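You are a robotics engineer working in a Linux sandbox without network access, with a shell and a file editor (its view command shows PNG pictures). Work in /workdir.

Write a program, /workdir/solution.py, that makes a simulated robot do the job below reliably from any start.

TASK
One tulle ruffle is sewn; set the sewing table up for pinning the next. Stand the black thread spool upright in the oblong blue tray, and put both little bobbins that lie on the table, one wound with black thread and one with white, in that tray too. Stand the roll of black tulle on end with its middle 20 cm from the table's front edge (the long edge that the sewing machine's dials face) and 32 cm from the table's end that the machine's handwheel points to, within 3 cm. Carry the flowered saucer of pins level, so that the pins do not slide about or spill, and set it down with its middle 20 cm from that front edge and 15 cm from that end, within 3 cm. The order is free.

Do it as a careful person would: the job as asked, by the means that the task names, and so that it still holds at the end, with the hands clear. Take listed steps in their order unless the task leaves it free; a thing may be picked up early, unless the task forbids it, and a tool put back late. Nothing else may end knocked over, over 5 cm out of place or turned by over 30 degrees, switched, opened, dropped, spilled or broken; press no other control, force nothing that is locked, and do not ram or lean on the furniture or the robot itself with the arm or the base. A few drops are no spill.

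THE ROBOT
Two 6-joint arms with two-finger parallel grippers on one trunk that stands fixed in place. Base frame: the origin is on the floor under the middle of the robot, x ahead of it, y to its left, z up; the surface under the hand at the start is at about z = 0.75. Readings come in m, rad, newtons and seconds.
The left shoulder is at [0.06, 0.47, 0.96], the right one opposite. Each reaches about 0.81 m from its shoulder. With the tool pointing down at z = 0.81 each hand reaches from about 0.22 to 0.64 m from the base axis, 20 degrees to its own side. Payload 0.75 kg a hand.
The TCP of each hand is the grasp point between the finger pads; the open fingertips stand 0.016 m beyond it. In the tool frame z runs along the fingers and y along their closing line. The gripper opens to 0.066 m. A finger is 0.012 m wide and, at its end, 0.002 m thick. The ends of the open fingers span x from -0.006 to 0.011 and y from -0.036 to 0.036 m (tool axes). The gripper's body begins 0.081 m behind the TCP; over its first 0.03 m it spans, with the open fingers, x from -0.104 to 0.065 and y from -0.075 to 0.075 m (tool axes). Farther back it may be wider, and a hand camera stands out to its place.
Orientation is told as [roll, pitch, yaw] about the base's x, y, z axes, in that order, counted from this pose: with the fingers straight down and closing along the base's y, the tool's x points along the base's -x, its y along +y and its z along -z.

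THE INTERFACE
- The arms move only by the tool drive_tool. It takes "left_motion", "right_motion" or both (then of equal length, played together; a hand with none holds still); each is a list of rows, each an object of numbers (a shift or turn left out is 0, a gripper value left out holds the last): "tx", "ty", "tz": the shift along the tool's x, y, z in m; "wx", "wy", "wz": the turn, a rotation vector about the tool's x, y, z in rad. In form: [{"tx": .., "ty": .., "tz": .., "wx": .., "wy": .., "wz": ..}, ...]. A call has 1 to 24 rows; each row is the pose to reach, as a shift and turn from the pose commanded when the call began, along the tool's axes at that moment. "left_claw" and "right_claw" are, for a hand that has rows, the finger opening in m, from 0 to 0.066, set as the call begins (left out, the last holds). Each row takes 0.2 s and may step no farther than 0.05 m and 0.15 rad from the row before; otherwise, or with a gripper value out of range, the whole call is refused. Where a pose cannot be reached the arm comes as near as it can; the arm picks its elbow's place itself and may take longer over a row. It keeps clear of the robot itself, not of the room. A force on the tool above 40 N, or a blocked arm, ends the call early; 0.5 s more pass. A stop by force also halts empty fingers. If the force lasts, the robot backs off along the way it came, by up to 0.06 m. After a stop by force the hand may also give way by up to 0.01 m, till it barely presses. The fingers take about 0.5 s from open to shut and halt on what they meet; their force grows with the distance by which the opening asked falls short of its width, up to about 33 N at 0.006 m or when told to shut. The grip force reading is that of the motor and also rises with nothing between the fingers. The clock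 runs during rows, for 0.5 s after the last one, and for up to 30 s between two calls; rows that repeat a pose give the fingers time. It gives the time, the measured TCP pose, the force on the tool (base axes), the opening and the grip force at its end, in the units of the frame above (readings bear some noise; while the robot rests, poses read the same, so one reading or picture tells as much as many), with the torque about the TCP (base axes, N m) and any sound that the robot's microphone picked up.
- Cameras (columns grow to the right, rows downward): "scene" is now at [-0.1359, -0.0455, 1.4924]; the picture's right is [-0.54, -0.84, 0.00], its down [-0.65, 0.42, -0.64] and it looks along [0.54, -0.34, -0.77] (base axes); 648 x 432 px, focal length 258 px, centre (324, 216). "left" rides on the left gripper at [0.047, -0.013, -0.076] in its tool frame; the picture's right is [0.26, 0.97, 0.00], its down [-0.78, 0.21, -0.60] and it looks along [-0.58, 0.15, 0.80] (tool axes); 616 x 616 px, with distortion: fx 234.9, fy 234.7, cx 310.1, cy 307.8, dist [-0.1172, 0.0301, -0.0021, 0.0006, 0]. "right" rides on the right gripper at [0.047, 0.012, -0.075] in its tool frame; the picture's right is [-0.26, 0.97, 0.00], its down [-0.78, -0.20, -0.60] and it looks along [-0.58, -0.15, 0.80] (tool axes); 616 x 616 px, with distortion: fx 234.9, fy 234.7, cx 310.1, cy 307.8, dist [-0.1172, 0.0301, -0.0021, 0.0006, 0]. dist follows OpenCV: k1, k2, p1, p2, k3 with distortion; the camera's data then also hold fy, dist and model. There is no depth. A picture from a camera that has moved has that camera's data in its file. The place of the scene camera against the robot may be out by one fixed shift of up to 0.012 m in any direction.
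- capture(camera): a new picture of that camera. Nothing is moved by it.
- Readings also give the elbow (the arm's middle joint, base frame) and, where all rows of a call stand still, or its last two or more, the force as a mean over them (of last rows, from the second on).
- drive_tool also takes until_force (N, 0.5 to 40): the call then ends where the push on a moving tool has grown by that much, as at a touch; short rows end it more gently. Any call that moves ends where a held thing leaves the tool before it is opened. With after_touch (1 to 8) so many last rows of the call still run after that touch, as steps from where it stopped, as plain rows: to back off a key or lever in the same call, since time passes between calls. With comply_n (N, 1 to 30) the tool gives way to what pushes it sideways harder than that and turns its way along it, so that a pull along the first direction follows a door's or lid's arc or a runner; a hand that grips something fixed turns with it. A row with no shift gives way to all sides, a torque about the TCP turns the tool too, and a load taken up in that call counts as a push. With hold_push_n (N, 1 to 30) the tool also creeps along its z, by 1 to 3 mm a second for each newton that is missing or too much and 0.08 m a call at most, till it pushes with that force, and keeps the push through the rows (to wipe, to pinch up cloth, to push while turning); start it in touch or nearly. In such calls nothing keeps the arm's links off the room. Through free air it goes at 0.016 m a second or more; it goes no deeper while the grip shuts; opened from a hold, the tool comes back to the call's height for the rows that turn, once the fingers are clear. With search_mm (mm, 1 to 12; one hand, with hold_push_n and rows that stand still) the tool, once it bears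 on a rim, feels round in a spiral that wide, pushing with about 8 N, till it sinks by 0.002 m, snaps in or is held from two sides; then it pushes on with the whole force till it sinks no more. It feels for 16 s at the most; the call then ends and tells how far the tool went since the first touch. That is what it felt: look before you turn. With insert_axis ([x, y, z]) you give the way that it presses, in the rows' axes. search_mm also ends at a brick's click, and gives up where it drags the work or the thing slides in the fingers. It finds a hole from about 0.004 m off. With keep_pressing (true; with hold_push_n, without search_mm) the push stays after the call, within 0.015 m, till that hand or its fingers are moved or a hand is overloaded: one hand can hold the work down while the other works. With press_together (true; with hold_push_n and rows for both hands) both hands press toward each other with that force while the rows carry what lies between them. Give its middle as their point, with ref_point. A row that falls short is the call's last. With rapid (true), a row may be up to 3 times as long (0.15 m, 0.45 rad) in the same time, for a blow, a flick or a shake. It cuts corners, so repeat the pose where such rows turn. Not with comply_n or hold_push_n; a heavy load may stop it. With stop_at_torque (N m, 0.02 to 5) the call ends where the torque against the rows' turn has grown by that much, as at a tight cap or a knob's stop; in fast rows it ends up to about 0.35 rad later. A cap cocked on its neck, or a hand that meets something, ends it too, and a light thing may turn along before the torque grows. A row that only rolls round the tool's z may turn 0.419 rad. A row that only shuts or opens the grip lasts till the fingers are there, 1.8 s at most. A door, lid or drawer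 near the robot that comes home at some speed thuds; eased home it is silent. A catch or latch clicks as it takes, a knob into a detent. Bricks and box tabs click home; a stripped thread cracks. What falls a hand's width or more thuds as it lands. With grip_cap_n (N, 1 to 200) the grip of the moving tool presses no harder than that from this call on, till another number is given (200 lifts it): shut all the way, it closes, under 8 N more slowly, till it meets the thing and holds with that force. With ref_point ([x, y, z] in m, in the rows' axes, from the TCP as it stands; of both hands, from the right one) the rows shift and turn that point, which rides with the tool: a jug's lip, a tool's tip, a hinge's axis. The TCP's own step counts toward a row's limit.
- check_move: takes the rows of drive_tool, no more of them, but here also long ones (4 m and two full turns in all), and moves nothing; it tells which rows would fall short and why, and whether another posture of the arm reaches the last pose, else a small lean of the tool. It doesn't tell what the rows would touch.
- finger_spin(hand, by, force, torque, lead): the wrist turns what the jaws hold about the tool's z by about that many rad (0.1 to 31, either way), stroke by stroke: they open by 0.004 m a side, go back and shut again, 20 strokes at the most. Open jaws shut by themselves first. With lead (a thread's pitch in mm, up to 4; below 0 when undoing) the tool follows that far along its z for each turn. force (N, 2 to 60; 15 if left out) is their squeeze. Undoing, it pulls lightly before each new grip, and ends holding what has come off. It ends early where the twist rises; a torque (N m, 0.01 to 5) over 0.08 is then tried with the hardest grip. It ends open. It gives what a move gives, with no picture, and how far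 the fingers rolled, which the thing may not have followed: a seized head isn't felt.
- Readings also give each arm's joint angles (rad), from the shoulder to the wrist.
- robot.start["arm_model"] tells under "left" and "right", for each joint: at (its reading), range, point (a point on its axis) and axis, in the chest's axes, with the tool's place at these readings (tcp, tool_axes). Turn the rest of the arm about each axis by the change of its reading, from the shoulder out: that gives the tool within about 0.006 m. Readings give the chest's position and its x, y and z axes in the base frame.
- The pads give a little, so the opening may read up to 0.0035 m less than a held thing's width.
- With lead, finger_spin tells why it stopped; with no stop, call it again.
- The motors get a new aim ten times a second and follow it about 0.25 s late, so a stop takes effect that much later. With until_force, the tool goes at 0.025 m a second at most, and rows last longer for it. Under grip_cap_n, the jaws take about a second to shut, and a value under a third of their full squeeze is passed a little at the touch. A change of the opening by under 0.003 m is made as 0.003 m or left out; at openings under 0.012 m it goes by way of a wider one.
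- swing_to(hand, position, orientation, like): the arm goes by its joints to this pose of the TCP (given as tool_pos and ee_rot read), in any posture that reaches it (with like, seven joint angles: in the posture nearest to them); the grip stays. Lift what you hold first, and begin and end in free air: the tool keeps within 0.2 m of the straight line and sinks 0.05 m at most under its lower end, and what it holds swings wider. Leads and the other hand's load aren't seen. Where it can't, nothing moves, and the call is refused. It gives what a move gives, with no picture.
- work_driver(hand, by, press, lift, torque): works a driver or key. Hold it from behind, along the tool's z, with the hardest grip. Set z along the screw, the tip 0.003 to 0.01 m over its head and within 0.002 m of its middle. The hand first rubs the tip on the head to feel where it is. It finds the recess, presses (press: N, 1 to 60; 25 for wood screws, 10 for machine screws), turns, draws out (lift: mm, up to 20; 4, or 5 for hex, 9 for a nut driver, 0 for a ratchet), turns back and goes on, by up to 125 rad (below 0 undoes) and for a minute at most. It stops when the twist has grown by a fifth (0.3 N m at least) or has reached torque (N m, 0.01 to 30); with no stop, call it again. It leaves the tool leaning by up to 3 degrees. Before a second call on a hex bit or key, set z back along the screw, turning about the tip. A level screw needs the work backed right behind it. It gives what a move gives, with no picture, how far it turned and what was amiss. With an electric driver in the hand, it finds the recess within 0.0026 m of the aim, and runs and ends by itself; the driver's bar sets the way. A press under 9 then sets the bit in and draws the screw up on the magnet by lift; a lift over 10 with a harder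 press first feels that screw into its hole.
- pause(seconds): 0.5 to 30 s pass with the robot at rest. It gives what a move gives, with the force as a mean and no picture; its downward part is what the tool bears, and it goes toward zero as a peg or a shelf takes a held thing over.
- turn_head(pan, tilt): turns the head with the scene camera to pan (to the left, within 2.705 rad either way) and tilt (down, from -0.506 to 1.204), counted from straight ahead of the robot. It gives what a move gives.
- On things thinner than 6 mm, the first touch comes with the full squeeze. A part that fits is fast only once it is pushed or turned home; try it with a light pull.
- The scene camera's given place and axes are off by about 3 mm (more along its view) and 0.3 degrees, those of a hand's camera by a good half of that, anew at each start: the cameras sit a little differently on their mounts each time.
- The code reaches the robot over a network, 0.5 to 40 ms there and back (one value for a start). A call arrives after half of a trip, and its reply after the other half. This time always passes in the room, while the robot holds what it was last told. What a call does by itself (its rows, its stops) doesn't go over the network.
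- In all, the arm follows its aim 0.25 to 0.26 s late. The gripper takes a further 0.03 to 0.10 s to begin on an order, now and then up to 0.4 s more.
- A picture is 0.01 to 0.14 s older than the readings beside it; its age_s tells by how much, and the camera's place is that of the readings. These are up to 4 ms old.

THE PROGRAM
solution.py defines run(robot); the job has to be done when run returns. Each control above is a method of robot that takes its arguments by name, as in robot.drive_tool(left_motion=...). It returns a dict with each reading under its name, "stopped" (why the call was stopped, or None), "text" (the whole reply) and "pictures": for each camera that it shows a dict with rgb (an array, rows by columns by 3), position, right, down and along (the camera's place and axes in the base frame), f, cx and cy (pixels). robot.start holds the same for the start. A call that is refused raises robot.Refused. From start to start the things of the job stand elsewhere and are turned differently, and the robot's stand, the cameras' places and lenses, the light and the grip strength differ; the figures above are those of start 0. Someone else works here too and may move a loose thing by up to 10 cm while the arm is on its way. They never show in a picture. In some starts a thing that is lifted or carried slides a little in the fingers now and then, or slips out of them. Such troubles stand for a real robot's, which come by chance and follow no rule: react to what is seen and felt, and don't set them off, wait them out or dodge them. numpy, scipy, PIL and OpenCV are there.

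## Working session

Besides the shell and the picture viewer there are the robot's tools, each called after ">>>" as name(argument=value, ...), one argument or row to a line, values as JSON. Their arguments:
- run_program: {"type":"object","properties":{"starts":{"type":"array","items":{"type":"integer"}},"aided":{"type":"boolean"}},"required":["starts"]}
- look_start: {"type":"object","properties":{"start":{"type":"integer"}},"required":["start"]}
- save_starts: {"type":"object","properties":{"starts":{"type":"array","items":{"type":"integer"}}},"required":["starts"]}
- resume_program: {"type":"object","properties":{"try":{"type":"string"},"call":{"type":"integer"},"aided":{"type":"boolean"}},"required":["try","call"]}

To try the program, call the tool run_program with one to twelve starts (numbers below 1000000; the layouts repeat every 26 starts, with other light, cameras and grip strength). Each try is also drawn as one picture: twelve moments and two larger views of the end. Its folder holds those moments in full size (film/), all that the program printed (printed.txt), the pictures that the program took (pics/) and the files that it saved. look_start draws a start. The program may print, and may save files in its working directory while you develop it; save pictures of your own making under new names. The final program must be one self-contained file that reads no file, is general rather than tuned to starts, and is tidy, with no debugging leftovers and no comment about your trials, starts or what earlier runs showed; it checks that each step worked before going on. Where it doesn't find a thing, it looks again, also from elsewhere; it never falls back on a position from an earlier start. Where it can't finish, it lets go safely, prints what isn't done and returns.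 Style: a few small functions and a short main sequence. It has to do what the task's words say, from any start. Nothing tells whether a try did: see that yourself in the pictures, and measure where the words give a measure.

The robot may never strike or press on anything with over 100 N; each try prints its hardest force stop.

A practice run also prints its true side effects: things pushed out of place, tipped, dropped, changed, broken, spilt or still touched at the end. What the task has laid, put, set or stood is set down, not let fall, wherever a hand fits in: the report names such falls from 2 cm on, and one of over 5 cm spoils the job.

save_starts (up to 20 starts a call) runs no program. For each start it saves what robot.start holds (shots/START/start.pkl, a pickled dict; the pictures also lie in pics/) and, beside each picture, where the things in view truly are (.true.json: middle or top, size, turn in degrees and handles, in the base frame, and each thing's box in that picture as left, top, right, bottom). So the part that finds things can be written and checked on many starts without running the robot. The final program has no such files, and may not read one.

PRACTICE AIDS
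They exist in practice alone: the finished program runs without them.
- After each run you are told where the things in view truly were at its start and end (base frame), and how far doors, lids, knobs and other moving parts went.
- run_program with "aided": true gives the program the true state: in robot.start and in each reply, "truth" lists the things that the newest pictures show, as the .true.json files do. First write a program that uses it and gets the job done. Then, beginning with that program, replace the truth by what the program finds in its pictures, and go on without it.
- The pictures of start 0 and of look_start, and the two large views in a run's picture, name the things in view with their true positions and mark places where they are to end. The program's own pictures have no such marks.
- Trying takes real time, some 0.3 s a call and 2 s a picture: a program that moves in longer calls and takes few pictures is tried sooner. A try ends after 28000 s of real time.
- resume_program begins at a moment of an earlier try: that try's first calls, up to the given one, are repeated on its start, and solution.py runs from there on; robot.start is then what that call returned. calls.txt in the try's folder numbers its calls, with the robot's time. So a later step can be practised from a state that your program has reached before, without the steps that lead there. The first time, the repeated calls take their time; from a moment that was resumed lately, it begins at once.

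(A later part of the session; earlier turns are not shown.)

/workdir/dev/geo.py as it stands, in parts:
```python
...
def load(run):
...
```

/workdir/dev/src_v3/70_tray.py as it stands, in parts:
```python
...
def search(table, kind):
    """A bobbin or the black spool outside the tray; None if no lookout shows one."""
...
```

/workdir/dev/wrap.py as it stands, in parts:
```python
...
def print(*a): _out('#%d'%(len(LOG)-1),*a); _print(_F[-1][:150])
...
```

```bash
cd /workdir; cat src/80_large.py; cat build.sh
```

```text
# ---------------------------------------------------------------- roll and saucer

NEAR_ENOUGH = 0.015  # what the head's camera may show of the 3 cm allowed


def hand_goal(goal, seen_by_head, seen_by_hand):
    """A goal as the hand has to aim for it: the head and the hand see the same thing a little apart."""
    return goal + at(seen_by_hand - seen_by_head, 0)


def place_roll(table):
    """True if the roll stands at its place; else take it there, with one finger in its core."""
    seen, goal = survey(table, lambda: table.roll), table.place(0.2, 0.32)
    if seen is None:
        raise Setback("the roll was not found")
    if length((seen - goal)[:2]) < NEAR_ENOUGH:
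        return True
    plan = plan_transfer(table, "roll", seen, free_places(table, "roll", goal, 0.009, but=seen))
    if not plan:
        raise Setback("no hand gets the roll to its place")
    _, arm, stance, _ = plan

    def locate(top):
        circle = find_roll(arm.view(), top - 0.13, top + 0.13)
        table.roll = circle.centre if circle else table.roll
        return circle and circle.centre

    top = pick_up(table, arm, "roll", seen, stance, locate)
    table.roll = None
    arm.glide(arm.pos + UP * CARRY_HEIGHT, step=0.006)
    table.roll = set_on_table(table, arm, free_places(table, "roll", hand_goal(goal, seen, top), 0.009))
    return False


# The fingers take the saucer's sloping wall, one above the other. It hangs level when they point down by RIM_SLOPE;
# on the table they point down by RIM_DIP more, so that their rail stays clear of it.
RIM_SLOPE, RIM_DIP, RIM_OPENING = math.radians(32), math.radians(4.5), 0.022
# On the way to the rim: how far short of it and above it the hand stops to look, and how nearly it has to be there.
RIM_STOPS = ((0.08, 0.04, 0.02), (0.045, 0, 0.004), (0, 0, 0.003))


def rim_pose(saucer, heading, dip=RIM_DIP, back=0.0, rise=0.0):
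    """The pose with the saucer's wall between the fingers, or `back` m short of it."""
    level = turn(np.cross(UP, saucer.normal))
    rot = level @ tool_axes(heading, np.pi / 2 - RIM_SLOPE - dip, np.pi / 2)
    return saucer.centre - level @ (0.067 * along(heading) + 0.004 * UP) - rot @ (PAD_X, 0, back) + UP * rise, rot


def saucer_headings(table, arm, start, goal, firsts):
    """Headings for taking and leaving the saucer, between which the wrist stays bent and the hand clear."""
    start, goal = (Circle(at(place, TABLE_Z + SIZES["saucer"][1]), UP, 1) for place in (start, goal))
    blocks, shape, options = table.blocks(but=table.saucer), hand_points(RIM_OPENING), []
    for first in firsts:
        q = arm.posture(*rim_pose(start, first), margin=0.02)
        for last in np.radians([75, 60, 90]) if q is not None else ():
            path = arm.line(rim_pose(start, first, 0), rim_pose(goal, last, 0), q, np.linspace(0, 1, 9))
            if path:
                poses = [arm.forward(angles)[:2] for angles in path] + [rim_pose(start, first, back=0.06), rim_pose(goal, last, back=0.06)]
                gap = min(clearance(*pose, shape, blocks) for pose in poses)
                bend = np.abs(np.array(path)[:, 4])
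                options.append((100 * max(0.014 - gap, 0) + 3 * max(0.6 - bend.min(), 0) + 3 * max(bend.max() - 1.7, 0)
                                + 10 * max(arm.stretch(*poses[0]) - 0.88, 0) + 0.01 * len(options)
                                + 2 * sum(abs(first - other) < 0.1 for other in table.shunned), first, last))
    way = np.linspace(start.centre, goal.centre, 30)
    if not options or gaps(way, blocks, 0.1).min() < SIZES["saucer"][0] + 0.005:
        raise Setback("there is no way for the saucer")
    return min(options)[1:]


def reach_saucer(table, arm, heading):
    """Come up to the saucer, looking anew at each stop, till its wall is between the fingers. Returns its rim."""
    saucer = Circle(table.saucer, UP, 1)
    for back, rise, slack in RIM_STOPS:
        for _ in range(3):
            arm.glide(*rim_pose(saucer, heading, back=back, rise=rise), 0.02 if rise else 0.008)
            view, centre = arm.view(), saucer.centre
            saucer = find_saucer(view, centre - 0.15, centre + 0.15) if rise else follow_saucer(view, centre, saucer.normal)
            if not saucer or saucer.share < 0.55 or saucer.normal[2] < 0.98 or length(saucer.centre - centre) > (0.05 if rise else 0.016):
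                raise Setback("the saucer is not where it was")
            arm.calibrate(saucer.centre, TABLE_Z + SIZES["saucer"][1])
            if length(rim_pose(saucer, heading, back=back, rise=rise)[0] - arm.pos) < slack:
                break
    return saucer


def watch_saucer(arm):
    """See anew how the saucer sits in the fingers."""
    check_grip(arm)
    seen = follow_saucer(arm.view(), arm.pos + arm.rot @ arm.load.top, arm.rot @ arm.load.up)
    if seen.share > 0.5:
        arm.load = Load("saucer", (seen.centre - arm.pos) @ arm.rot, seen.normal @ arm.rot)


def carry_saucer(arm, saucer, goal, headings):
    """Pinch the saucer, lift it a little and carry it over the goal in short legs, levelling it for each."""
    pos, rot = rim_pose(saucer, headings[0], 0)
    way = at(goal, TABLE_Z + SIZES["saucer"][1]) - saucer.centre
    arm.load = Load("saucer", (saucer.centre - pos) @ rot, saucer.normal @ rot)
    arm.fingers(0.0, 4, grip_cap_n=10)
    arm.fingers(0.0, 2, grip_cap_n=200)
    for share in (0, *np.linspace(0, 1, 2 + int(length(way) / 0.13))):
        rot = tool_axes(np.interp(share, (0, 1), headings), np.pi / 2 - RIM_SLOPE, np.pi / 2)
        rot = turn(np.cross(rot @ arm.load.up, saucer.normal)) @ rot
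        arm.glide(saucer.centre + way * share + UP * 0.018 - rot @ arm.load.top, rot, 0.011 if share else 0.004)
        watch_saucer(arm)
        if arm.load.top[2] > 0.068 and share < 1:
            raise Setback("the saucer is sliding out of the fingers")


def land_saucer(arm):
    """Lower the saucer, its far side first, till the table tips it back in the fingers or pries them open."""
    hang, width, dipped = arm.load.up, arm.width, arm.rot @ turn([RIM_DIP, 0, 0])
    pos = at(arm.pos, TABLE_Z + SIZES["saucer"][1] - (arm.rot @ arm.load.top)[2])
    for rise in np.arange(0.016, -0.016, -0.0025):
        arm.glide(pos + UP * rise, dipped, 0.004)
        if arm.width < width + 0.0005:
            watch_saucer(arm)
        if arm.width >= width + 0.0005 or np.cross(hang, arm.load.up)[0] < -RIM_DIP / 2:
            return


def leave_saucer(table, arm):
    """Land the saucer if it is held, open the fingers bit by bit, draw them off its rim and park."""
    try:
        if arm.load and holds(arm):
            land_saucer(arm)
    finally:
        for opening in (0.0065, 0.0105, 0.015, RIM_OPENING) if arm.load else ():
            arm.fingers(opening, 2)
        arm.load = None
        if arm.pos[2] < TABLE_Z + 0.045:
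            arm.glide(arm.pos - 0.045 * arm.rot[:, 2], step=0.008)
        arm.glide(at(arm.pos, 0.97), step=0.03)
        table.park(arm, swing=True)


def place_saucer(table):
    """True if the saucer is at its place; else take it there."""
    seen, goal, arm = survey(table, lambda: table.saucer), table.place(0.2, 0.15), table.arms["right"]
    if seen is None:
        raise Setback("the saucer was not found")
    if length((seen - goal)[:2]) < NEAR_ENOUGH:
        return True
    first, _ = saucer_headings(table, arm, seen, goal, np.radians([45, 52, 38, 60, 30, 75, 90]))
    table.shunned.append(first)
    pos, rot = rim_pose(Circle(seen, UP, 1), first, back=RIM_STOPS[0][0])
    arm.fingers(RIM_OPENING, 2)
    arm.swing(at(pos, 0.97), rot)
    saucer = reach_saucer(table, arm, first)
    table.shunned.clear()
    goal = hand_goal(goal, seen, saucer.centre)
    carry_saucer(arm, saucer, goal, saucer_headings(table, arm, saucer.centre, goal, [first]))
    leave_saucer(table, arm)
    return False
#!/bin/bash
# build.sh final | dev | <experiment file>
cd /workdir
case $1 in
 final) cat src/*.py > solution.py;;
 dev) cat src/*.py dev/wrap.py dev/hooks.py > solution.py;;
 *) cat src/*.py $1 dev/wrap.py dev/hooks.py > solution.py;;
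esac
python3 -c "import solution"
```

```bash
cd /workdir; cat src/00_head.py src/30_arm.py
```

```text
"""Sets the sewing table up: bobbins and spool into the tray, tulle roll and saucer of pins to their places."""
import itertools
import math
from collections import namedtuple

import cv2
import numpy as np
from scipy.optimize import least_squares
from scipy.spatial.transform import Rotation

TABLE_Z = 0.75
UP = np.array([0.0, 0.0, 1.0])
TOOL_DOWN = np.diag([-1.0, 1.0, -1.0])
PAD_X = 0.005  # the middle of the finger pads along the tool's x
MAX_STRETCH = 0.92  # beyond this share of an arm's length, its friction reads as a large force

# Sizes of the things (m): radius and height.
SIZES = {"bobbin": (0.0102, 0.012), "spool": (0.0135, 0.055), "roll": (0.043, 0.16), "saucer": (0.074, 0.028)}
CORE_RADIUS = 0.021
TRAY_HALF, TRAY_HEIGHT, TRAY_WALL, TRAY_FLOOR = np.array([0.035, 0.055]), 0.016, 0.004, 0.004
TOP_THICKNESS = 0.022


class Setback(Exception):
    """A step did not work and has to be begun anew."""


# ---------------------------------------------------------------- geometry

def length(v):
    return np.linalg.norm(v, axis=-1)


def unit(v):
    return v / length(v)[..., None]


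def at(place, z):
    return np.array([place[0], place[1], z])


def along(angle):
    return np.array([math.cos(angle), math.sin(angle), 0.0])


def around(count):
    """Points on the level unit circle."""
    angles = np.arange(count) * 2 * np.pi / count
    return np.c_[np.cos(angles), np.sin(angles), np.zeros(count)]


def turn(rotvec):
    return cv2.Rodrigues(np.asarray(rotvec, float))[0]


def turn_between(start, end):
    return Rotation.from_matrix(end @ start.T).as_rotvec()


def tool_axes(heading, lean, spin=0.0):
    """Fingers down, their tips leant toward the heading, then spun about themselves."""
    return turn(UP * heading) @ turn([0, -lean, 0]) @ TOOL_DOWN @ turn(UP * spin)


def backward(rot):
    """The shift back along the fingers that raises the tool by 1."""
    return rot[:, 2] / rot[2, 2]


# ---------------------------------------------------------------- arms

class Arm:
    """One arm. Its joints stick within a band round their aims, so the aims are set ahead by that band."""

    JOINTS = [0, 1, 3, 4, 5, 6]

    def __init__(self, robot, side):
        self.robot, self.side = robot, side
        self.sign = 1 if side == "left" else -1
        model, chest = robot.start["arm_model"][side], np.array(robot.start["chest position"])
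        self.zero, self.limits, points, axes = (np.array(model[k])[self.JOINTS] for k in ("at", "range", "point", "axis"))
        self.points, self.axes = points + chest, unit(axes)
        self.home = model["tcp"] + chest, Rotation.from_matrix(np.transpose(model["tool_axes"])).as_matrix()
        self.shoulder = self.points[1]
        self.sag = 0.0  # how much lower the hand truly is than it reads
        self.read(robot.start)
        self.aim, self.edge, self.load = self.q, np.zeros(6), None

    def read(self, reply):
        self.pos = np.array(reply[self.side + "_tool_pos"]) - UP * self.sag
        self.rot = Rotation.from_euler("xyz", reply[self.side + "_ee_rot"]).as_matrix() @ TOOL_DOWN
        self.width = reply[self.side + "_gripper_width"]
        angles = np.array(reply[self.side + "_joint angles"])[self.JOINTS]
        exact = self.inverse(self.pos, self.rot, angles, margin=-1)
        self.q = exact if exact is not None and np.abs(exact - angles).max() < 0.03 else angles

    def view(self):
        view = capture(self.robot, self.side)
        view.pos -= UP * self.sag
        return view

    def calibrate(self, seen, z):
        """Take a point that the hand has just seen from near by to be at height z, and correct both by that."""
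        change = np.clip(self.sag + seen[2] - z, -0.02, 0.02) - self.sag
        self.sag += change
        self.pos = self.pos - UP * change
        seen[2] -= change

    def forward(self, q):
        """The tool's place, axes and Jacobian at joint angles q."""
        rot, shift, axes, points = np.eye(3), -UP * self.sag, [], []
        for axis, point, angle in zip(self.axes, self.points, q - self.zero):
            axes.append(rot @ axis)
            points.append(rot @ point + shift)
            rot = rot @ turn(axis * angle)
            shift = points[-1] - rot @ point
        pos, axes = rot @ self.home[0] + shift, np.array(axes)
        return pos, rot @ self.home[1], np.c_[np.cross(axes, pos - points), axes].T

    def inverse(self, pos, rot, q, margin):
        """Joint angles near q for a pose; None if there are none that far within the joints' limits."""
        for _ in range(30):
            now_pos, now_rot, jacobian = self.forward(q)
            miss = np.r_[pos - now_pos, turn_between(now_rot, rot)]
            if np.abs(miss).max() < 1e-5:
                free = np.minimum(q - self.limits[:, 0], self.limits[:, 1] - q)
                return q if free.min() > margin and free[2] > 3 * margin else None
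            step = np.linalg.solve(jacobian.T @ jacobian + 1e-6 * np.eye(6), jacobian.T @ miss)
            q = q + step * min(1, 0.4 / np.abs(step).max())
        return None

    def bearing(self, place):
        return math.atan2(place[1] - self.shoulder[1], place[0] - self.shoulder[0])

    def attitude(self):
        """The heading and lean that the tool has now."""
        bearing = self.bearing(self.pos)
        heading = bearing + math.remainder(math.atan2(-self.rot[0, 1], self.rot[1, 1]) - bearing, math.tau)
        return heading, math.atan2(self.rot[:, 2] @ along(heading), -self.rot[2, 2])

    def stretch(self, pos, rot):
        """How far the wrist would be from the shoulder, as a share of the arm's length."""
        upper, fore, hand = length(np.diff([*self.points[[1, 2, 4]], self.home[0]], axis=0))
        return length(pos - hand * rot[..., 2] - self.shoulder) / (upper + fore)

    def posture(self, pos, rot, margin=0.08):
        """Joint angles for a pose, with the elbow up and the wrist not flipped; None if it is out of reach."""
        q = np.array([0.0, 0.4, 1.2, 0.0, 1.4, 0.0])
        q[0] = self.bearing(self.forward(q)[0]) - self.bearing(pos)
        path = self.line(self.forward(q)[:2], (pos, rot), q, (0.25, 0.5, 0.75))
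        return path and self.inverse(pos, rot, path[-1], margin)

    def band(self, q):
        """By how much an aim leads its joint: the middle and half width of the band (rad)."""
        pos, rot, _ = self.forward(q)
        lever = length((pos - 0.11 * rot[:, 2] - self.shoulder)[:2])
        return (np.array([0, -45 * (lever - 0.25), -2, 0, -1, 0]) / 1000,
                np.array([5, 11 + 54 * lever, 13, 4, 7, 4]) / 2000)

    def line(self, start, end, q, fractions):
        """Joint angles along the straight line between two poses; None if it leaves the arm's reach."""
        twist, path = turn_between(start[1], end[1]), []
        for t in fractions:
            q = self.inverse(start[0] + (end[0] - start[0]) * t, turn(twist * t) @ start[1], q, margin=0.02)
            if q is None:
                return None
            path.append(q)
        return path

    def lead(self, path):
        """The aims that make the joints follow a path."""
        middle, half = self.band(self.q)
        extra = np.clip(self.aim - self.q - middle - self.edge * half, -0.02, 0.02)
        anchor, aims = self.q, []
        for q in path:
            moves = np.abs(q - anchor) > 0.001
            self.edge, anchor = np.where(moves, np.sign(q - anchor), self.edge), np.where(moves, q, anchor)
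            middle, half = self.band(q)
            aims.append(q + middle + self.edge * half + extra)
        return aims

    def drive(self, aims, opening=None, **options):
        pos, rot, _ = self.forward(self.aim)
        rows = []
        for aim in aims:
            to_pos, to_rot, _ = self.forward(aim)
            row = np.r_[(to_pos - pos) @ rot, turn_between(rot, to_rot) @ rot]
            rows.append(dict(zip(("tx", "ty", "tz", "wx", "wy", "wz"), row.tolist())))
        options[self.side + "_motion"] = rows
        if opening is not None:
            options[self.side + "_claw"] = float(opening)
        self.arrive(self.robot.drive_tool(**options), aims[-1])

    def arrive(self, reply, aim):
        self.read(reply)
        self.aim = aim
        if reply["stopped"] or "out of reach" in reply["text"] or np.abs(aim - self.q).max() > 0.1:
            self.aim, self.edge = self.q, np.zeros(6)
            raise Setback(f"the {self.side} arm did not get there ({reply['stopped'] or 'it fell short'})")

    def glide(self, pos, rot=None, step=0.022, **options):
        """Go straight to a pose, gently at both ends, by at most step (m) a row."""
        rot = self.rot if rot is None else rot
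        twist = turn_between(self.rot, rot)
        count = math.ceil(1.5 * max(length(pos - self.pos), 0.25 * length(twist)) / step) + 2
        if count > 24:
            self.glide((self.pos + pos) / 2, turn(twist / 2) @ self.rot, step, **options)
            return self.glide(pos, rot, step, **options)
        t = np.arange(1, count + 1) / count
        path = self.line((self.pos, self.rot), (pos, rot), self.q, t * t * (3 - 2 * t))
        if path is None:
            raise Setback(f"the way is out of the {self.side} arm's reach")
        return self.drive(self.lead(path), **options)

    def swing(self, pos, rot):
        """Go by the joints to a pose."""
        q = self.posture(pos, rot)
        if q is None:
            raise Setback(f"the pose is out of the {self.side} arm's reach")
        self.edge = np.zeros(6)
        angles = Rotation.from_matrix(rot @ TOOL_DOWN).as_euler("xyz")
        self.arrive(self.robot.swing_to(hand=self.side, position=(pos + UP * self.sag).tolist(), orientation=angles.tolist(),
                                        like=np.insert(q, 2, 0.0).tolist()), q)

    def fingers(self, opening, rows=4, **options):
        self.drive([self.aim] * rows, opening, **options)
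```

```bash
cd /workdir; cat src/60_handle.py; cat dev/t48.py
```

```text
# ---------------------------------------------------------------- picking up and setting down

# How a thing is taken from above: the fingers' opening, the point of the tool that goes to the thing's axis, how far
# under the thing's top that is, the grip's force, and the opening to let go.
Grasp = namedtuple("Grasp", "opening point depth force release")
GRASPS = {"bobbin": Grasp(0.038, (PAD_X, 0, 0.011), 0.004, 7, 0.029),
          "spool": Grasp(0.046, (PAD_X, 0, 0.004), 0.019, 12, 0.04),
          "roll": Grasp(0.045, (0.003, 0.0295, 0), 0.010, 20, 0.038)}
HELD_WIDTHS = {"bobbin": (0.016, 0.024), "spool": (0.021, 0.031), "roll": (0.018, 0.034), "saucer": (0.001, 0.008)}
LEANS = np.radians([0, 8, -8, 16, -16, 24, -24, -32])  # the last one only to reach under the base plate's edge


def planned_load(kind, lean):
    up = UP @ tool_axes(0, lean)
    return Load(kind, GRASPS[kind].point + up * (GRASPS[kind].depth - 0.004 * abs(math.sin(lean))), up)


def pick_stance(table, arm, kind, top, lean):
    """Where to stand for a pick. Headings that were tried in vain are shunned."""
    def heading_cost(heading):
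        return 0.5 * min(heading + 0.2, 0) ** 2 + 2 * sum(abs(heading - other) < 0.6 for other in table.shunned)

    tops, load, shape = at(top, TABLE_Z + SIZES[kind][1])[None], planned_load(kind, lean), hand_points(GRASPS[kind].opening)
    return (best_stance(arm, tops, 0, load, lean, shape, table.blocks(top), heading_cost)
            or best_stance(arm, tops, 15, load, lean, shape, table.blocks(top, BARE_PLATE), heading_cost))


def put_stance(table, arm, load, feet, costs, lean, heading, but=None):
    """Where to stand to set a load down on one of these places, turning it as little as may be."""
    shape = np.r_[hand_points(GRASPS[load.kind].release), load_points(load)]
    return best_stance(arm, feet + UP * SIZES[load.kind][1], costs, load, lean, shape, table.blocks(but),
                       lambda other: 0.2 * (other - heading) ** 2) if len(feet) else None


Transfer = namedtuple("Transfer", "cost arm pick end")


def plan_transfer(table, kind, top, places):
    """The arm and stance for a pick after which that arm can also set the thing down, and where its top ends; or None."""
    plans = []
    for lean in LEANS if kind == "bobbin" else LEANS[:-1]:
        for arm in table.arms.values():
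            bar = min((plan.cost for plan in plans), default=np.inf) - (lean / 0.3) ** 2
            pick, load = pick_stance(table, arm, kind, top, lean), planned_load(kind, lean)
            put = pick and pick.cost < bar and put_stance(table, arm, load, *places, lean, pick.heading, but=top)
            if put:
                plans.append(Transfer(pick.cost + put.cost, arm, pick, put.pos + tool_axes(put.heading, lean) @ load.top))
    return min(plans, key=lambda plan: plan.cost, default=None)


def holds(arm):
    low, high = HELD_WIDTHS[arm.load.kind]
    return low < arm.width < high


def check_grip(arm):
    if not holds(arm):
        raise Setback(f"the {arm.load.kind} is not in the fingers")


def confirm(arm, kind, seen, expected, within):
    """Check that a thing's top is seen about where it was, and set the hand's height by it."""
    if seen is None or length((seen - expected)[:2]) > within:
        raise Setback(f"the {kind} is not where it was")
    arm.calibrate(seen, TABLE_Z + SIZES[kind][1])
    return seen


def look_aside(arm, heading, top, locate):
    """Look from a little farther off, where more is in view and the lamp's glare falls elsewhere."""
    arm.glide(arm.pos + 0.03 * (UP + along(heading)), opening=0.066)
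    return locate(top)


def come_down(arm, load, top, rot, clear, locate):
    """Come down along the fingers, centring them just clear of a thing and again round it. Returns where its top is."""
    for rise, slack in ((clear, 0.004), (0, 0.003)):
        for _ in range(3):
            arm.glide(top - rot @ load.top + backward(rot) * rise, rot, 0.012)
            if rise or load.kind != "roll":  # a finger in the roll's core hides it
                top = confirm(arm, load.kind, locate(top), top, 0.012)
            miss = top - rot @ load.top - arm.pos
            if length(miss - backward(rot) * miss[2] if rise else miss) < slack:
                break
    return top


def pick_up(table, arm, kind, top, stance, locate):
    """Take a thing; locate(top) tells where its top is now. Returns where it was taken."""
    grasp, load, rot = GRASPS[kind], planned_load(kind, stance.lean), tool_axes(stance.heading, stance.lean)
    clear = 0.028 - grasp.point[2] + grasp.depth
    above = backward(rot) * (clear + 0.045)
    table.shunned.append(stance.heading)
    table.move(arm, stance.pos + above, stance.heading, stance.lean)
    arm.fingers(grasp.opening, 2)
    seen = locate(top)
    top = confirm(arm, kind, look_aside(arm, stance.heading, top, locate) if seen is None else seen, top, 0.035)
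    if length(top - rot @ load.top + above - arm.pos) > 0.015 or seen is None:
        arm.glide(top - rot @ load.top + above, rot, 0.012, opening=grasp.opening)
    try:
        top = come_down(arm, load, top, rot, clear, locate)
    except Setback:
        arm.glide(arm.pos + backward(rot) * (stance.pos[2] + above[2] - arm.pos[2]), step=0.012)
        look_aside(arm, stance.heading, top, locate)
        raise
    arm.fingers(0.0, 6, grip_cap_n=grasp.force)
    if arm.width > HELD_WIDTHS[kind][1]:  # a fingertip drags on the table
        arm.glide(arm.pos + UP * 0.002)
    measured = (top - arm.pos) @ arm.rot
    arm.load = load._replace(top=np.array([measured[0], load.top[1], measured[2]]))
    check_grip(arm)
    table.shunned.clear()
    return top


def measure_load(arm, view):
    """See where a bobbin, spool or roll sits in the fingers."""
    kind, top = arm.load.kind, arm.pos + arm.rot @ arm.load.top
    if kind == "roll":
        seen = [circle.centre for circle in [follow_core(view, top)] if circle.share > 0.5]
    else:
        seen = find_flanges(view, top - 0.02, top + 0.02, top[2], SIZES[kind][0])
    if seen:
        arm.load = arm.load._replace(top=(seen[0] - arm.pos) @ arm.rot)


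def lower(arm, pos, rot):
    """Go down to a pose and on in small steps, till the load is borne; then take the last push off."""
    arm.glide(pos + UP * 0.004, rot, 0.006)
    for _ in range(5):
        aim, height = arm.aim, arm.pos[2]
        arm.glide(at(pos, height - 0.0035), rot, 0.004)
        if arm.pos[2] > height - 0.0012:
            arm.drive([aim])
            break


def leave_core(arm, top):
    """Draw the finger a little out of the roll. If the roll rises with it, set it back and try another opening."""
    start, before = arm.pos, follow_core(arm.view(), top)
    for opening in (0.034, 0.042, 0.031, 0.038):
        arm.glide(start + backward(arm.rot) * 0.016, step=0.005)
        after = follow_core(arm.view(), top + UP * 0.008)
        if after.centre[2] - before.centre[2] < (arm.pos[2] - start[2]) / 2:
            return
        arm.glide(start, step=0.005)
        arm.fingers(opening, 4)


def let_go(arm):
    """Open a little and rise clear of what was held. Returns where its top is."""
    start, top, kind = arm.pos, arm.pos + arm.rot @ arm.load.top, arm.load.kind
    arm.load = None
    arm.fingers(GRASPS[kind].release, 4)
    if kind == "roll":
        leave_core(arm, at(top, TABLE_Z + SIZES[kind][1]))
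    arm.glide(start + backward(arm.rot) * 0.06, step=0.01)
    return top


def free_places(table, kind, centre, spread, but=None):
    """Places on the bare front of the table round a centre, with a cost for their distance from it."""
    feet = plane(centre[:2] - spread, centre[:2] + spread + 0.001, TABLE_Z, spread / 3).reshape(-1, 3)
    tray = [Block(table.tray.foot[:2], TRAY_HALF, table.tray.yaw, 0.0, TABLE_Z + TRAY_HEIGHT)] if table.tray else []
    inset = feet - table.place(0, 0)
    room = np.minimum(gaps(feet, table.blocks(but) + tray), inset[:, :2].min(1) - 0.02)
    feet = feet[(room > SIZES[kind][0] + 0.01) & (inset[:, 0] < BARE_DEPTH)]
    return feet, 10 * length((feet - centre)[:, :2]) / max(spread / 0.09, 0.3)


def set_on_table(table, arm, places):
    """Stand the load on one of these places. Returns where its top is."""
    heading, lean = arm.attitude()
    stance = put_stance(table, arm, arm.load, *places, lean, heading)
    if not stance:
        raise Setback(f"there is no room for the {arm.load.kind}")
    rot = tool_axes(stance.heading, lean)
    top = stance.pos + rot @ arm.load.top
    table.move(arm, stance.pos + UP * CARRY_HEIGHT, stance.heading, lean)
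    check_grip(arm)
    measure_load(arm, arm.view())
    lower(arm, top - rot @ arm.load.top, rot)
    return let_go(arm)
# carry and landing statistics of the saucer
import pickle,sys,glob,re,numpy as np
sys.path[:0]=['/workdir/dev']
from t46 import shifts
np.set_printoptions(linewidth=220,suppress=True,precision=1)
mode=sys.argv[1]
for pat in sys.argv[2:]:
  for d in sorted(glob.glob('/workdir/runs/%s_start*'%pat)):
    L=pickle.load(open(d+'/log.pkl','rb')); W={}
    for l in open(d+'/trace.txt'):
        if 'watch_saucer' in l:
            i=int(l.split()[0].split('-')[1]); m=re.search(r'c\[(.*?)\] roll (\S+) pitch (\S+)',l); W[i]=(list(map(int,m.group(1).split())),float(m.group(2)),float(m.group(3)))
    for a in [i for i,(n,k,o) in enumerate(L) if k.get('grip_cap_n')==200]:
        b=min([i for i,(n,k,o) in enumerate(L) if k.get('right_claw')==0.0065 and i>a],default=a)
        rows=[]
        for i in range(a+1,b):
            n,k,o=L[i]
            if n!='drive_tool': continue
            T=L[i+1][2].get('truth',[]) if L[i+1][0]=='capture' else []
            s=[t for t in T if t['name']=='flowered saucer' and 'centre' in t]; sh=shifts(T)
            rows.append((len(k['right_motion']),o['right_tool_pos'][2]*1e3,o['right_wrist_force'][2],o['right_gripper_width']*1e3,s[0]['centre'][2]*1e3-764 if s else np.nan,s[0]['tilt'] if s else np.nan,W.get(i+1,([0,0,np.nan],np.nan,np.nan)),np.nan if sh is None else np.median(sh)))
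        k=max(j for j,r in enumerate(rows) if r[0]>=12 or j<2)
        if mode=='carry': print(d[-12:],' | '.join('h%2.0f T%.0f c%d,%.0f p%.0f'%(r[4],r[5],r[6][0][0],r[6][0][2],r[7]) for r in rows[:k+1]))
        else: print(d[-12:],' | '.join('%.1f F%.0f h%.0f T%.0f b%.1f'%(r[1]-p[1],r[2],r[4],r[5],r[6][2]-rows[k][6][2]) for p,r in list(zip(rows[k:],rows[k+1:]))[-5:]))
```

```bash
cd /workdir; python3 dev/t48.py land 036 | head -120
```

```text
036_start169 -2.5 F6 h7 T5 b-0.1 | -1.0 F4 h6 T5 b0.0 | -2.8 F8 h4 T5 b-0.1 | -2.1 F7 h2 T4 b0.5 | -3.0 F11 h1 T2 b2.6
036_start179 -2.4 F5 h2 T2 b0.0 | -3.2 F6 h1 T1 b0.5 | -1.6 F6 h0 T0 b1.6 | -0.5 F9 h0 T0 b1.9 | -1.2 F22 h1 T2 b3.7
036_start180 -2.3 F8 h5 T5 b0.0 | -3.2 F8 h2 T4 b0.6 | -2.0 F7 h2 T3 b1.5 | -1.7 F9 h1 T2 b1.8 | -2.8 F12 h0 T0 b3.5
036_start181 -2.8 F7 h8 T3 b0.9 | -4.4 F7 h4 T3 b0.6 | -1.3 F7 h2 T3 b0.1 | -2.0 F8 h1 T2 b1.5 | -3.2 F11 h0 T1 b2.3
036_start182 -2.1 F4 h3 T2 b-0.1 | -1.2 F7 h2 T3 b0.0 | -2.0 F9 h1 T2 b1.4 | -2.8 F14 h0 T0 b2.2 | -0.4 F13 h0 T1 b2.5
036_start183 -0.7 F5 h10 T6 b-0.1 | -4.1 F8 h5 T6 b-0.1 | -1.9 F7 h4 T6 b0.0 | -2.2 F8 h3 T5 b1.2 | -1.8 F8 h2 T4 b2.4
036_start185 -1.0 F-14 h9 T4 b0.5 | -3.6 F5 h5 T4 b0.1 | -1.8 F7 h3 T4 b0.2 | -1.9 F5 h2 T3 b0.6 | -3.7 F10 h1 T1 b3.2
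036_start186 -4.9 F5 h8 T5 b-0.1 | -2.0 F3 h5 T5 b0.1 | -1.3 F4 h4 T5 b0.2 | -2.7 F9 h2 T4 b0.9 | -2.0 F9 h2 T3 b2.2
036_start187 -2.7 F-13 h6 T6 b0.4 | -0.6 F7 h5 T6 b0.7 | -1.9 F7 h3 T6 b0.4 | -2.9 F6 h2 T4 b2.1 | -3.4 F7 h1 T2 b4.1
036_start188 -2.6 F6 h6 T4 b0.0 | -2.3 F6 h4 T4 b-0.8 | -3.6 F6 h2 T3 b0.2 | -1.2 F7 h1 T2 b0.6 | -2.5 F8 h0 T1 b2.5
036_start189 -2.6 F-12 h3 T4 b2.0 | -1.5 F10 h2 T3 b3.2
036_start189 -1.5 F4 h6 T3 b1.0 | -4.0 F2 h2 T3 b1.2 | -0.7 F6 h2 T3 b2.2 | -1.6 F9 h1 T2 b2.3 | -2.7 F18 h0 T1 b3.9
036_start200 -2.0 F6 h6 T5 b-0.4 | -3.4 F7 h3 T5 b0.0 | -1.9 F8 h2 T4 b0.6 | -1.6 F8 h2 T3 b1.7 | -3.4 F10 h1 T1 b3.7
```

```bash
cd /workdir; cat > dev/t49.py <<'EOF'
# where would the landing stop with other thresholds
import pickle,sys,glob,re,numpy as np
sys.path[:0]=['/workdir/dev']
from t46 import shifts
rowsall=[]
for pat in sys.argv[1:]:
  for d in sorted(glob.glob('/workdir/runs/%s_start*'%pat)):
    try: L=pickle.load(open(d+'/log.pkl','rb'))
    except Exception: continue
    W={}
    for l in open(d+'/trace.txt'):
        if 'watch_saucer' in l:
            i=int(l.split()[0].split('-')[1]); m=re.search(r'c\[(.*?)\] roll (\S+) pitch (\S+)',l)
            if m: W[i]=float(m.group(3))
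    for a in [i for i,(n,k,o) in enumerate(L) if k.get('grip_cap_n')==200]:
        b=min([i for i,(n,k,o) in enumerate(L) if k.get('right_claw')==0.0065 and i>a],default=a)
        rows=[]
        for i in range(a+1,b):
            n,k,o=L[i]
            if n!='drive_tool': continue
            T=L[i+1][2].get('truth',[]) if L[i+1][0]=='capture' else []
            s=[t for t in T if t['name']=='flowered saucer' and 'centre' in t]
            rows.append((len(k['right_motion']),o['right_tool_pos'][2]*1e3,o['right_wrist_force'][2],s[0]['centre'][2]*1e3-764 if s else np.nan,s[0]['tilt'] if s else np.nan,W.get(i+1,np.nan)))
        if len(rows)<3: continue
        k=max(j for j,r in enumerate(rows) if r[0]>=12 or j<2)
        seq=[(r[1]-p[1],r[2],r[3],r[4],r[5]-rows[k][5]) for p,r in zip(rows[k:],rows[k+1:])]
        def stop(f):
            for s in seq:
                if f(s): return s
            return seq[-1]
        if not seq: continue
        out=[stop(lambda s:s[4]>2.25),stop(lambda s:s[4]>1.5),stop(lambda s:s[4]>2.25 or (s[4]>0.8 and s[0]>-1.2))]
        print(d[-12:],' || '.join('dz%4.1f F%3.0f h%2.0f T%.0f b%.1f'%s for s in out))
EOF
python3 dev/t49.py 033 034 035 036
```

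```text
033_start136 dz-2.6 F  9 h 1 T2 b2.5 || dz-2.6 F  9 h 1 T2 b2.5 || dz-2.6 F  9 h 1 T2 b2.5
033_start138 dz-1.7 F 11 h 2 T3 b2.3 || dz-1.7 F 11 h 2 T3 b2.3 || dz-1.7 F 11 h 2 T3 b2.3
033_start142 dz-1.6 F  8 h 1 T2 b2.7 || dz-1.6 F  8 h 1 T2 b2.7 || dz 0.2 F-12 h 2 T3 b0.9
033_start150 dz-1.4 F 12 h 0 T1 b2.4 || dz-1.7 F  5 h 1 T1 b1.7 || dz-1.4 F 12 h 0 T1 b2.4
033_start152 dz-3.6 F  8 h 0 T1 b3.8 || dz-3.6 F  8 h 0 T1 b3.8 || dz-3.6 F  8 h 0 T1 b3.8
033_start153 dz-3.0 F 17 hnan Tnan bnan || dz-2.0 F  8 h 0 T0 b1.7 || dz-0.4 F  8 h 0 T1 b2.0
033_start154 dz-2.4 F  6 h 1 T2 b2.3 || dz-2.4 F  6 h 1 T2 b2.3 || dz-2.4 F  6 h 1 T2 b2.3
033_start155 dz-2.2 F 15 h 0 T0 b2.9 || dz-2.2 F 15 h 0 T0 b2.9 || dz-0.9 F  4 h 5 T2 b1.1
033_start156 dz-0.6 F 15 h 0 T0 b2.6 || dz-1.7 F 10 h 0 T0 b2.1 || dz-0.6 F 15 h 0 T0 b2.6
033_start159 dz-0.9 F 27 h 1 T1 b3.4 || dz-2.1 F  9 h 0 T1 b2.1 || dz-0.8 F 14 h 0 T0 b2.1
033_start163 dz-3.9 F 11 h 2 T3 b4.3 || dz-0.9 F  8 h 3 T5 b2.1 || dz-0.9 F  8 h 3 T5 b2.1
033_start165 dz-3.6 F 10 h 2 T4 b3.4 || dz-1.5 F  8 h 3 T6 b1.6 || dz-3.6 F 10 h 2 T4 b3.4
034_start103 dz-2.3 F  5 h 0 T1 b2.4 || dz-2.3 F  5 h 0 T1 b2.4 || dz-0.8 F-15 h11 T2 b1.1
034_start145 dz-0.9 F-12 h 2 T3 b2.6 || dz-0.9 F-12 h 2 T3 b2.6 || dz-0.9 F-12 h 2 T3 b2.6
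034_start155 dz-0.6 F 19 h 1 T1 b2.5 || dz-3.1 F 12 h 0 T0 b1.7 || dz-0.6 F 19 h 1 T1 b2.5
034_start157 dz-3.5 F 11 h 1 T2 b3.6 || dz-2.7 F  8 h 2 T4 b1.9 || dz-3.5 F 11 h 1 T2 b3.6
034_start158 dz-2.8 F 11 h 0 T1 b3.3 || dz-2.4 F  6 h 1 T2 b1.7 || dz-2.8 F 11 h 0 T1 b3.3
034_start160 dz-0.7 F 10 h 0 T0 b2.2 || dz-3.0 F  9 h 0 T0 b1.8 || dz-0.7 F 10 h 0 T0 b2.2
034_start161 dz-3.1 F 10 h 1 T2 b4.5 || dz-2.2 F  9 h 2 T4 b2.1 || dz-3.1 F 10 h 1 T2 b4.5
034_start162 dz-3.4 F  8 h 1 T1 b2.3 || dz-3.4 F  8 h 1 T1 b2.3 || dz-0.6 F  6 h 2 T3 b0.9
034_start164 dz-3.1 F 10 h 2 T3 b2.5 || dz-3.1 F 10 h 2 T3 b2.5 || dz-3.1 F 10 h 2 T3 b2.5
034_start166 dz-2.5 F 12 h 1 T1 b3.9 || dz-2.9 F  7 h 2 T3 b2.1 || dz-2.5 F 12 h 1 T1 b3.9
034_start167 dz-2.8 F 11 h 1 T2 b2.6 || dz-2.8 F 11 h 1 T2 b2.6 || dz-1.1 F  9 h 2 T3 b0.9
034_start168 dz-2.8 F  5 h 1 T2 b2.5 || dz-2.8 F  5 h 1 T2 b2.5 || dz-2.8 F  5 h 1 T2 b2.5
035_start155 dz-1.5 F 21 h 1 T2 b2.9 || dz-1.3 F 10 h 0 T1 b1.6 || dz-1.5 F 21 h 1 T2 b2.9
035_start158 dz-2.0 F 14 h 0 T0 b3.1 || dz-1.0 F  9 h 1 T1 b1.6 || dz-1.0 F  9 h 1 T1 b1.6
035_start169 dz-2.4 F 10 h 0 T1 b4.3 || dz-2.5 F  9 h 1 T2 b2.0 || dz-2.4 F 10 h 0 T1 b4.3
035_start170 dz-2.3 F  7 h 1 T2 b3.1 || dz-2.3 F  7 h 1 T2 b3.1 || dz-2.3 F  7 h 1 T2 b3.1
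035_start171 dz-2.7 F  9 h 2 T4 b4.2 || dz-1.1 F  9 h 3 T6 b1.6 || dz-1.1 F  9 h 3 T6 b1.6
035_start172 dz-1.4 F 12 h 1 T1 b2.5 || dz-3.2 F 10 h 1 T2 b1.9 || dz-1.4 F 12 h 1 T1 b2.5
035_start173 dz-1.0 F 24 h 1 T1 b2.5 || dz-1.0 F 24 h 1 T1 b2.5 || dz-1.1 F 14 h 0 T0 b0.9
035_start174 dz-1.9 F 12 h 2 T3 b2.8 || dz-1.9 F 12 h 2 T3 b2.8 || dz-1.9 F 12 h 2 T3 b2.8
035_start175 dz-3.9 F  9 h 1 T2 b3.3 || dz-3.9 F  9 h 1 T2 b3.3 || dz-0.8 F  8 h 2 T4 b1.4
035_start175 dz-2.8 F 12 h 0 T0 b3.4 || dz-2.0 F 10 h 1 T2 b1.9 || dz-2.8 F 12 h 0 T0 b3.4
035_start176 dz-2.2 F 10 h 0 T0 b2.8 || dz-2.2 F 10 h 0 T0 b2.8 || dz-2.2 F 10 h 0 T0 b2.8
035_start177 dz-1.7 F 18 hnan Tnan bnan || dz-1.7 F 18 hnan Tnan bnan || dz-1.7 F 18 hnan Tnan bnan
035_start178 dz-4.4 F 12 h 0 T1 b3.5 || dz-4.4 F 12 h 0 T1 b3.5 || dz-4.4 F 12 h 0 T1 b3.5
036_start169 dz-3.0 F 11 h 1 T2 b2.6 || dz-3.0 F 11 h 1 T2 b2.6 || dz-3.0 F 11 h 1 T2 b2.6
036_start179 dz-1.2 F 22 h 1 T2 b3.7 || dz-1.6 F  6 h 0 T0 b1.6 || dz-0.5 F  9 h 0 T0 b1.9
036_start180 dz-2.8 F 12 h 0 T0 b3.5 || dz-1.7 F  9 h 1 T2 b1.8 || dz-2.8 F 12 h 0 T0 b3.5
036_start181 dz-3.2 F 11 h 0 T1 b2.3 || dz-3.2 F 11 h 0 T1 b2.3 || dz-0.8 F  7 h11 T3 b0.9
036_start182 dz-0.4 F 13 h 0 T1 b2.5 || dz-2.8 F 14 h 0 T0 b2.2 || dz-0.4 F 13 h 0 T1 b2.5
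036_start183 dz-1.8 F  8 h 2 T4 b2.4 || dz-1.8 F  8 h 2 T4 b2.4 || dz-1.8 F  8 h 2 T4 b2.4
036_start185 dz-3.7 F 10 h 1 T1 b3.2 || dz-3.7 F 10 h 1 T1 b3.2 || dz-3.7 F 10 h 1 T1 b3.2
036_start186 dz-2.0 F  9 h 2 T3 b2.2 || dz-2.0 F  9 h 2 T3 b2.2 || dz-2.0 F  9 h 2 T3 b2.2
036_start187 dz-3.4 F  7 h 1 T2 b4.1 || dz-2.9 F  6 h 2 T4 b2.1 || dz-3.4 F  7 h 1 T2 b4.1
036_start188 dz-2.5 F  8 h 0 T1 b2.5 || dz-2.5 F  8 h 0 T1 b2.5 || dz-2.5 F  8 h 0 T1 b2.5
036_start189 dz-1.5 F 10 h 2 T3 b3.2 || dz-2.6 F-12 h 3 T4 b2.0 || dz-1.5 F 10 h 2 T3 b3.2
036_start189 dz-1.6 F  9 h 1 T2 b2.3 || dz-0.7 F  6 h 2 T3 b2.2 || dz-0.7 F  6 h 2 T3 b2.2
036_start200 dz-3.4 F 10 h 1 T1 b3.7 || dz-1.6 F  8 h 2 T3 b1.7 || dz-3.4 F 10 h 1 T1 b3.7
```

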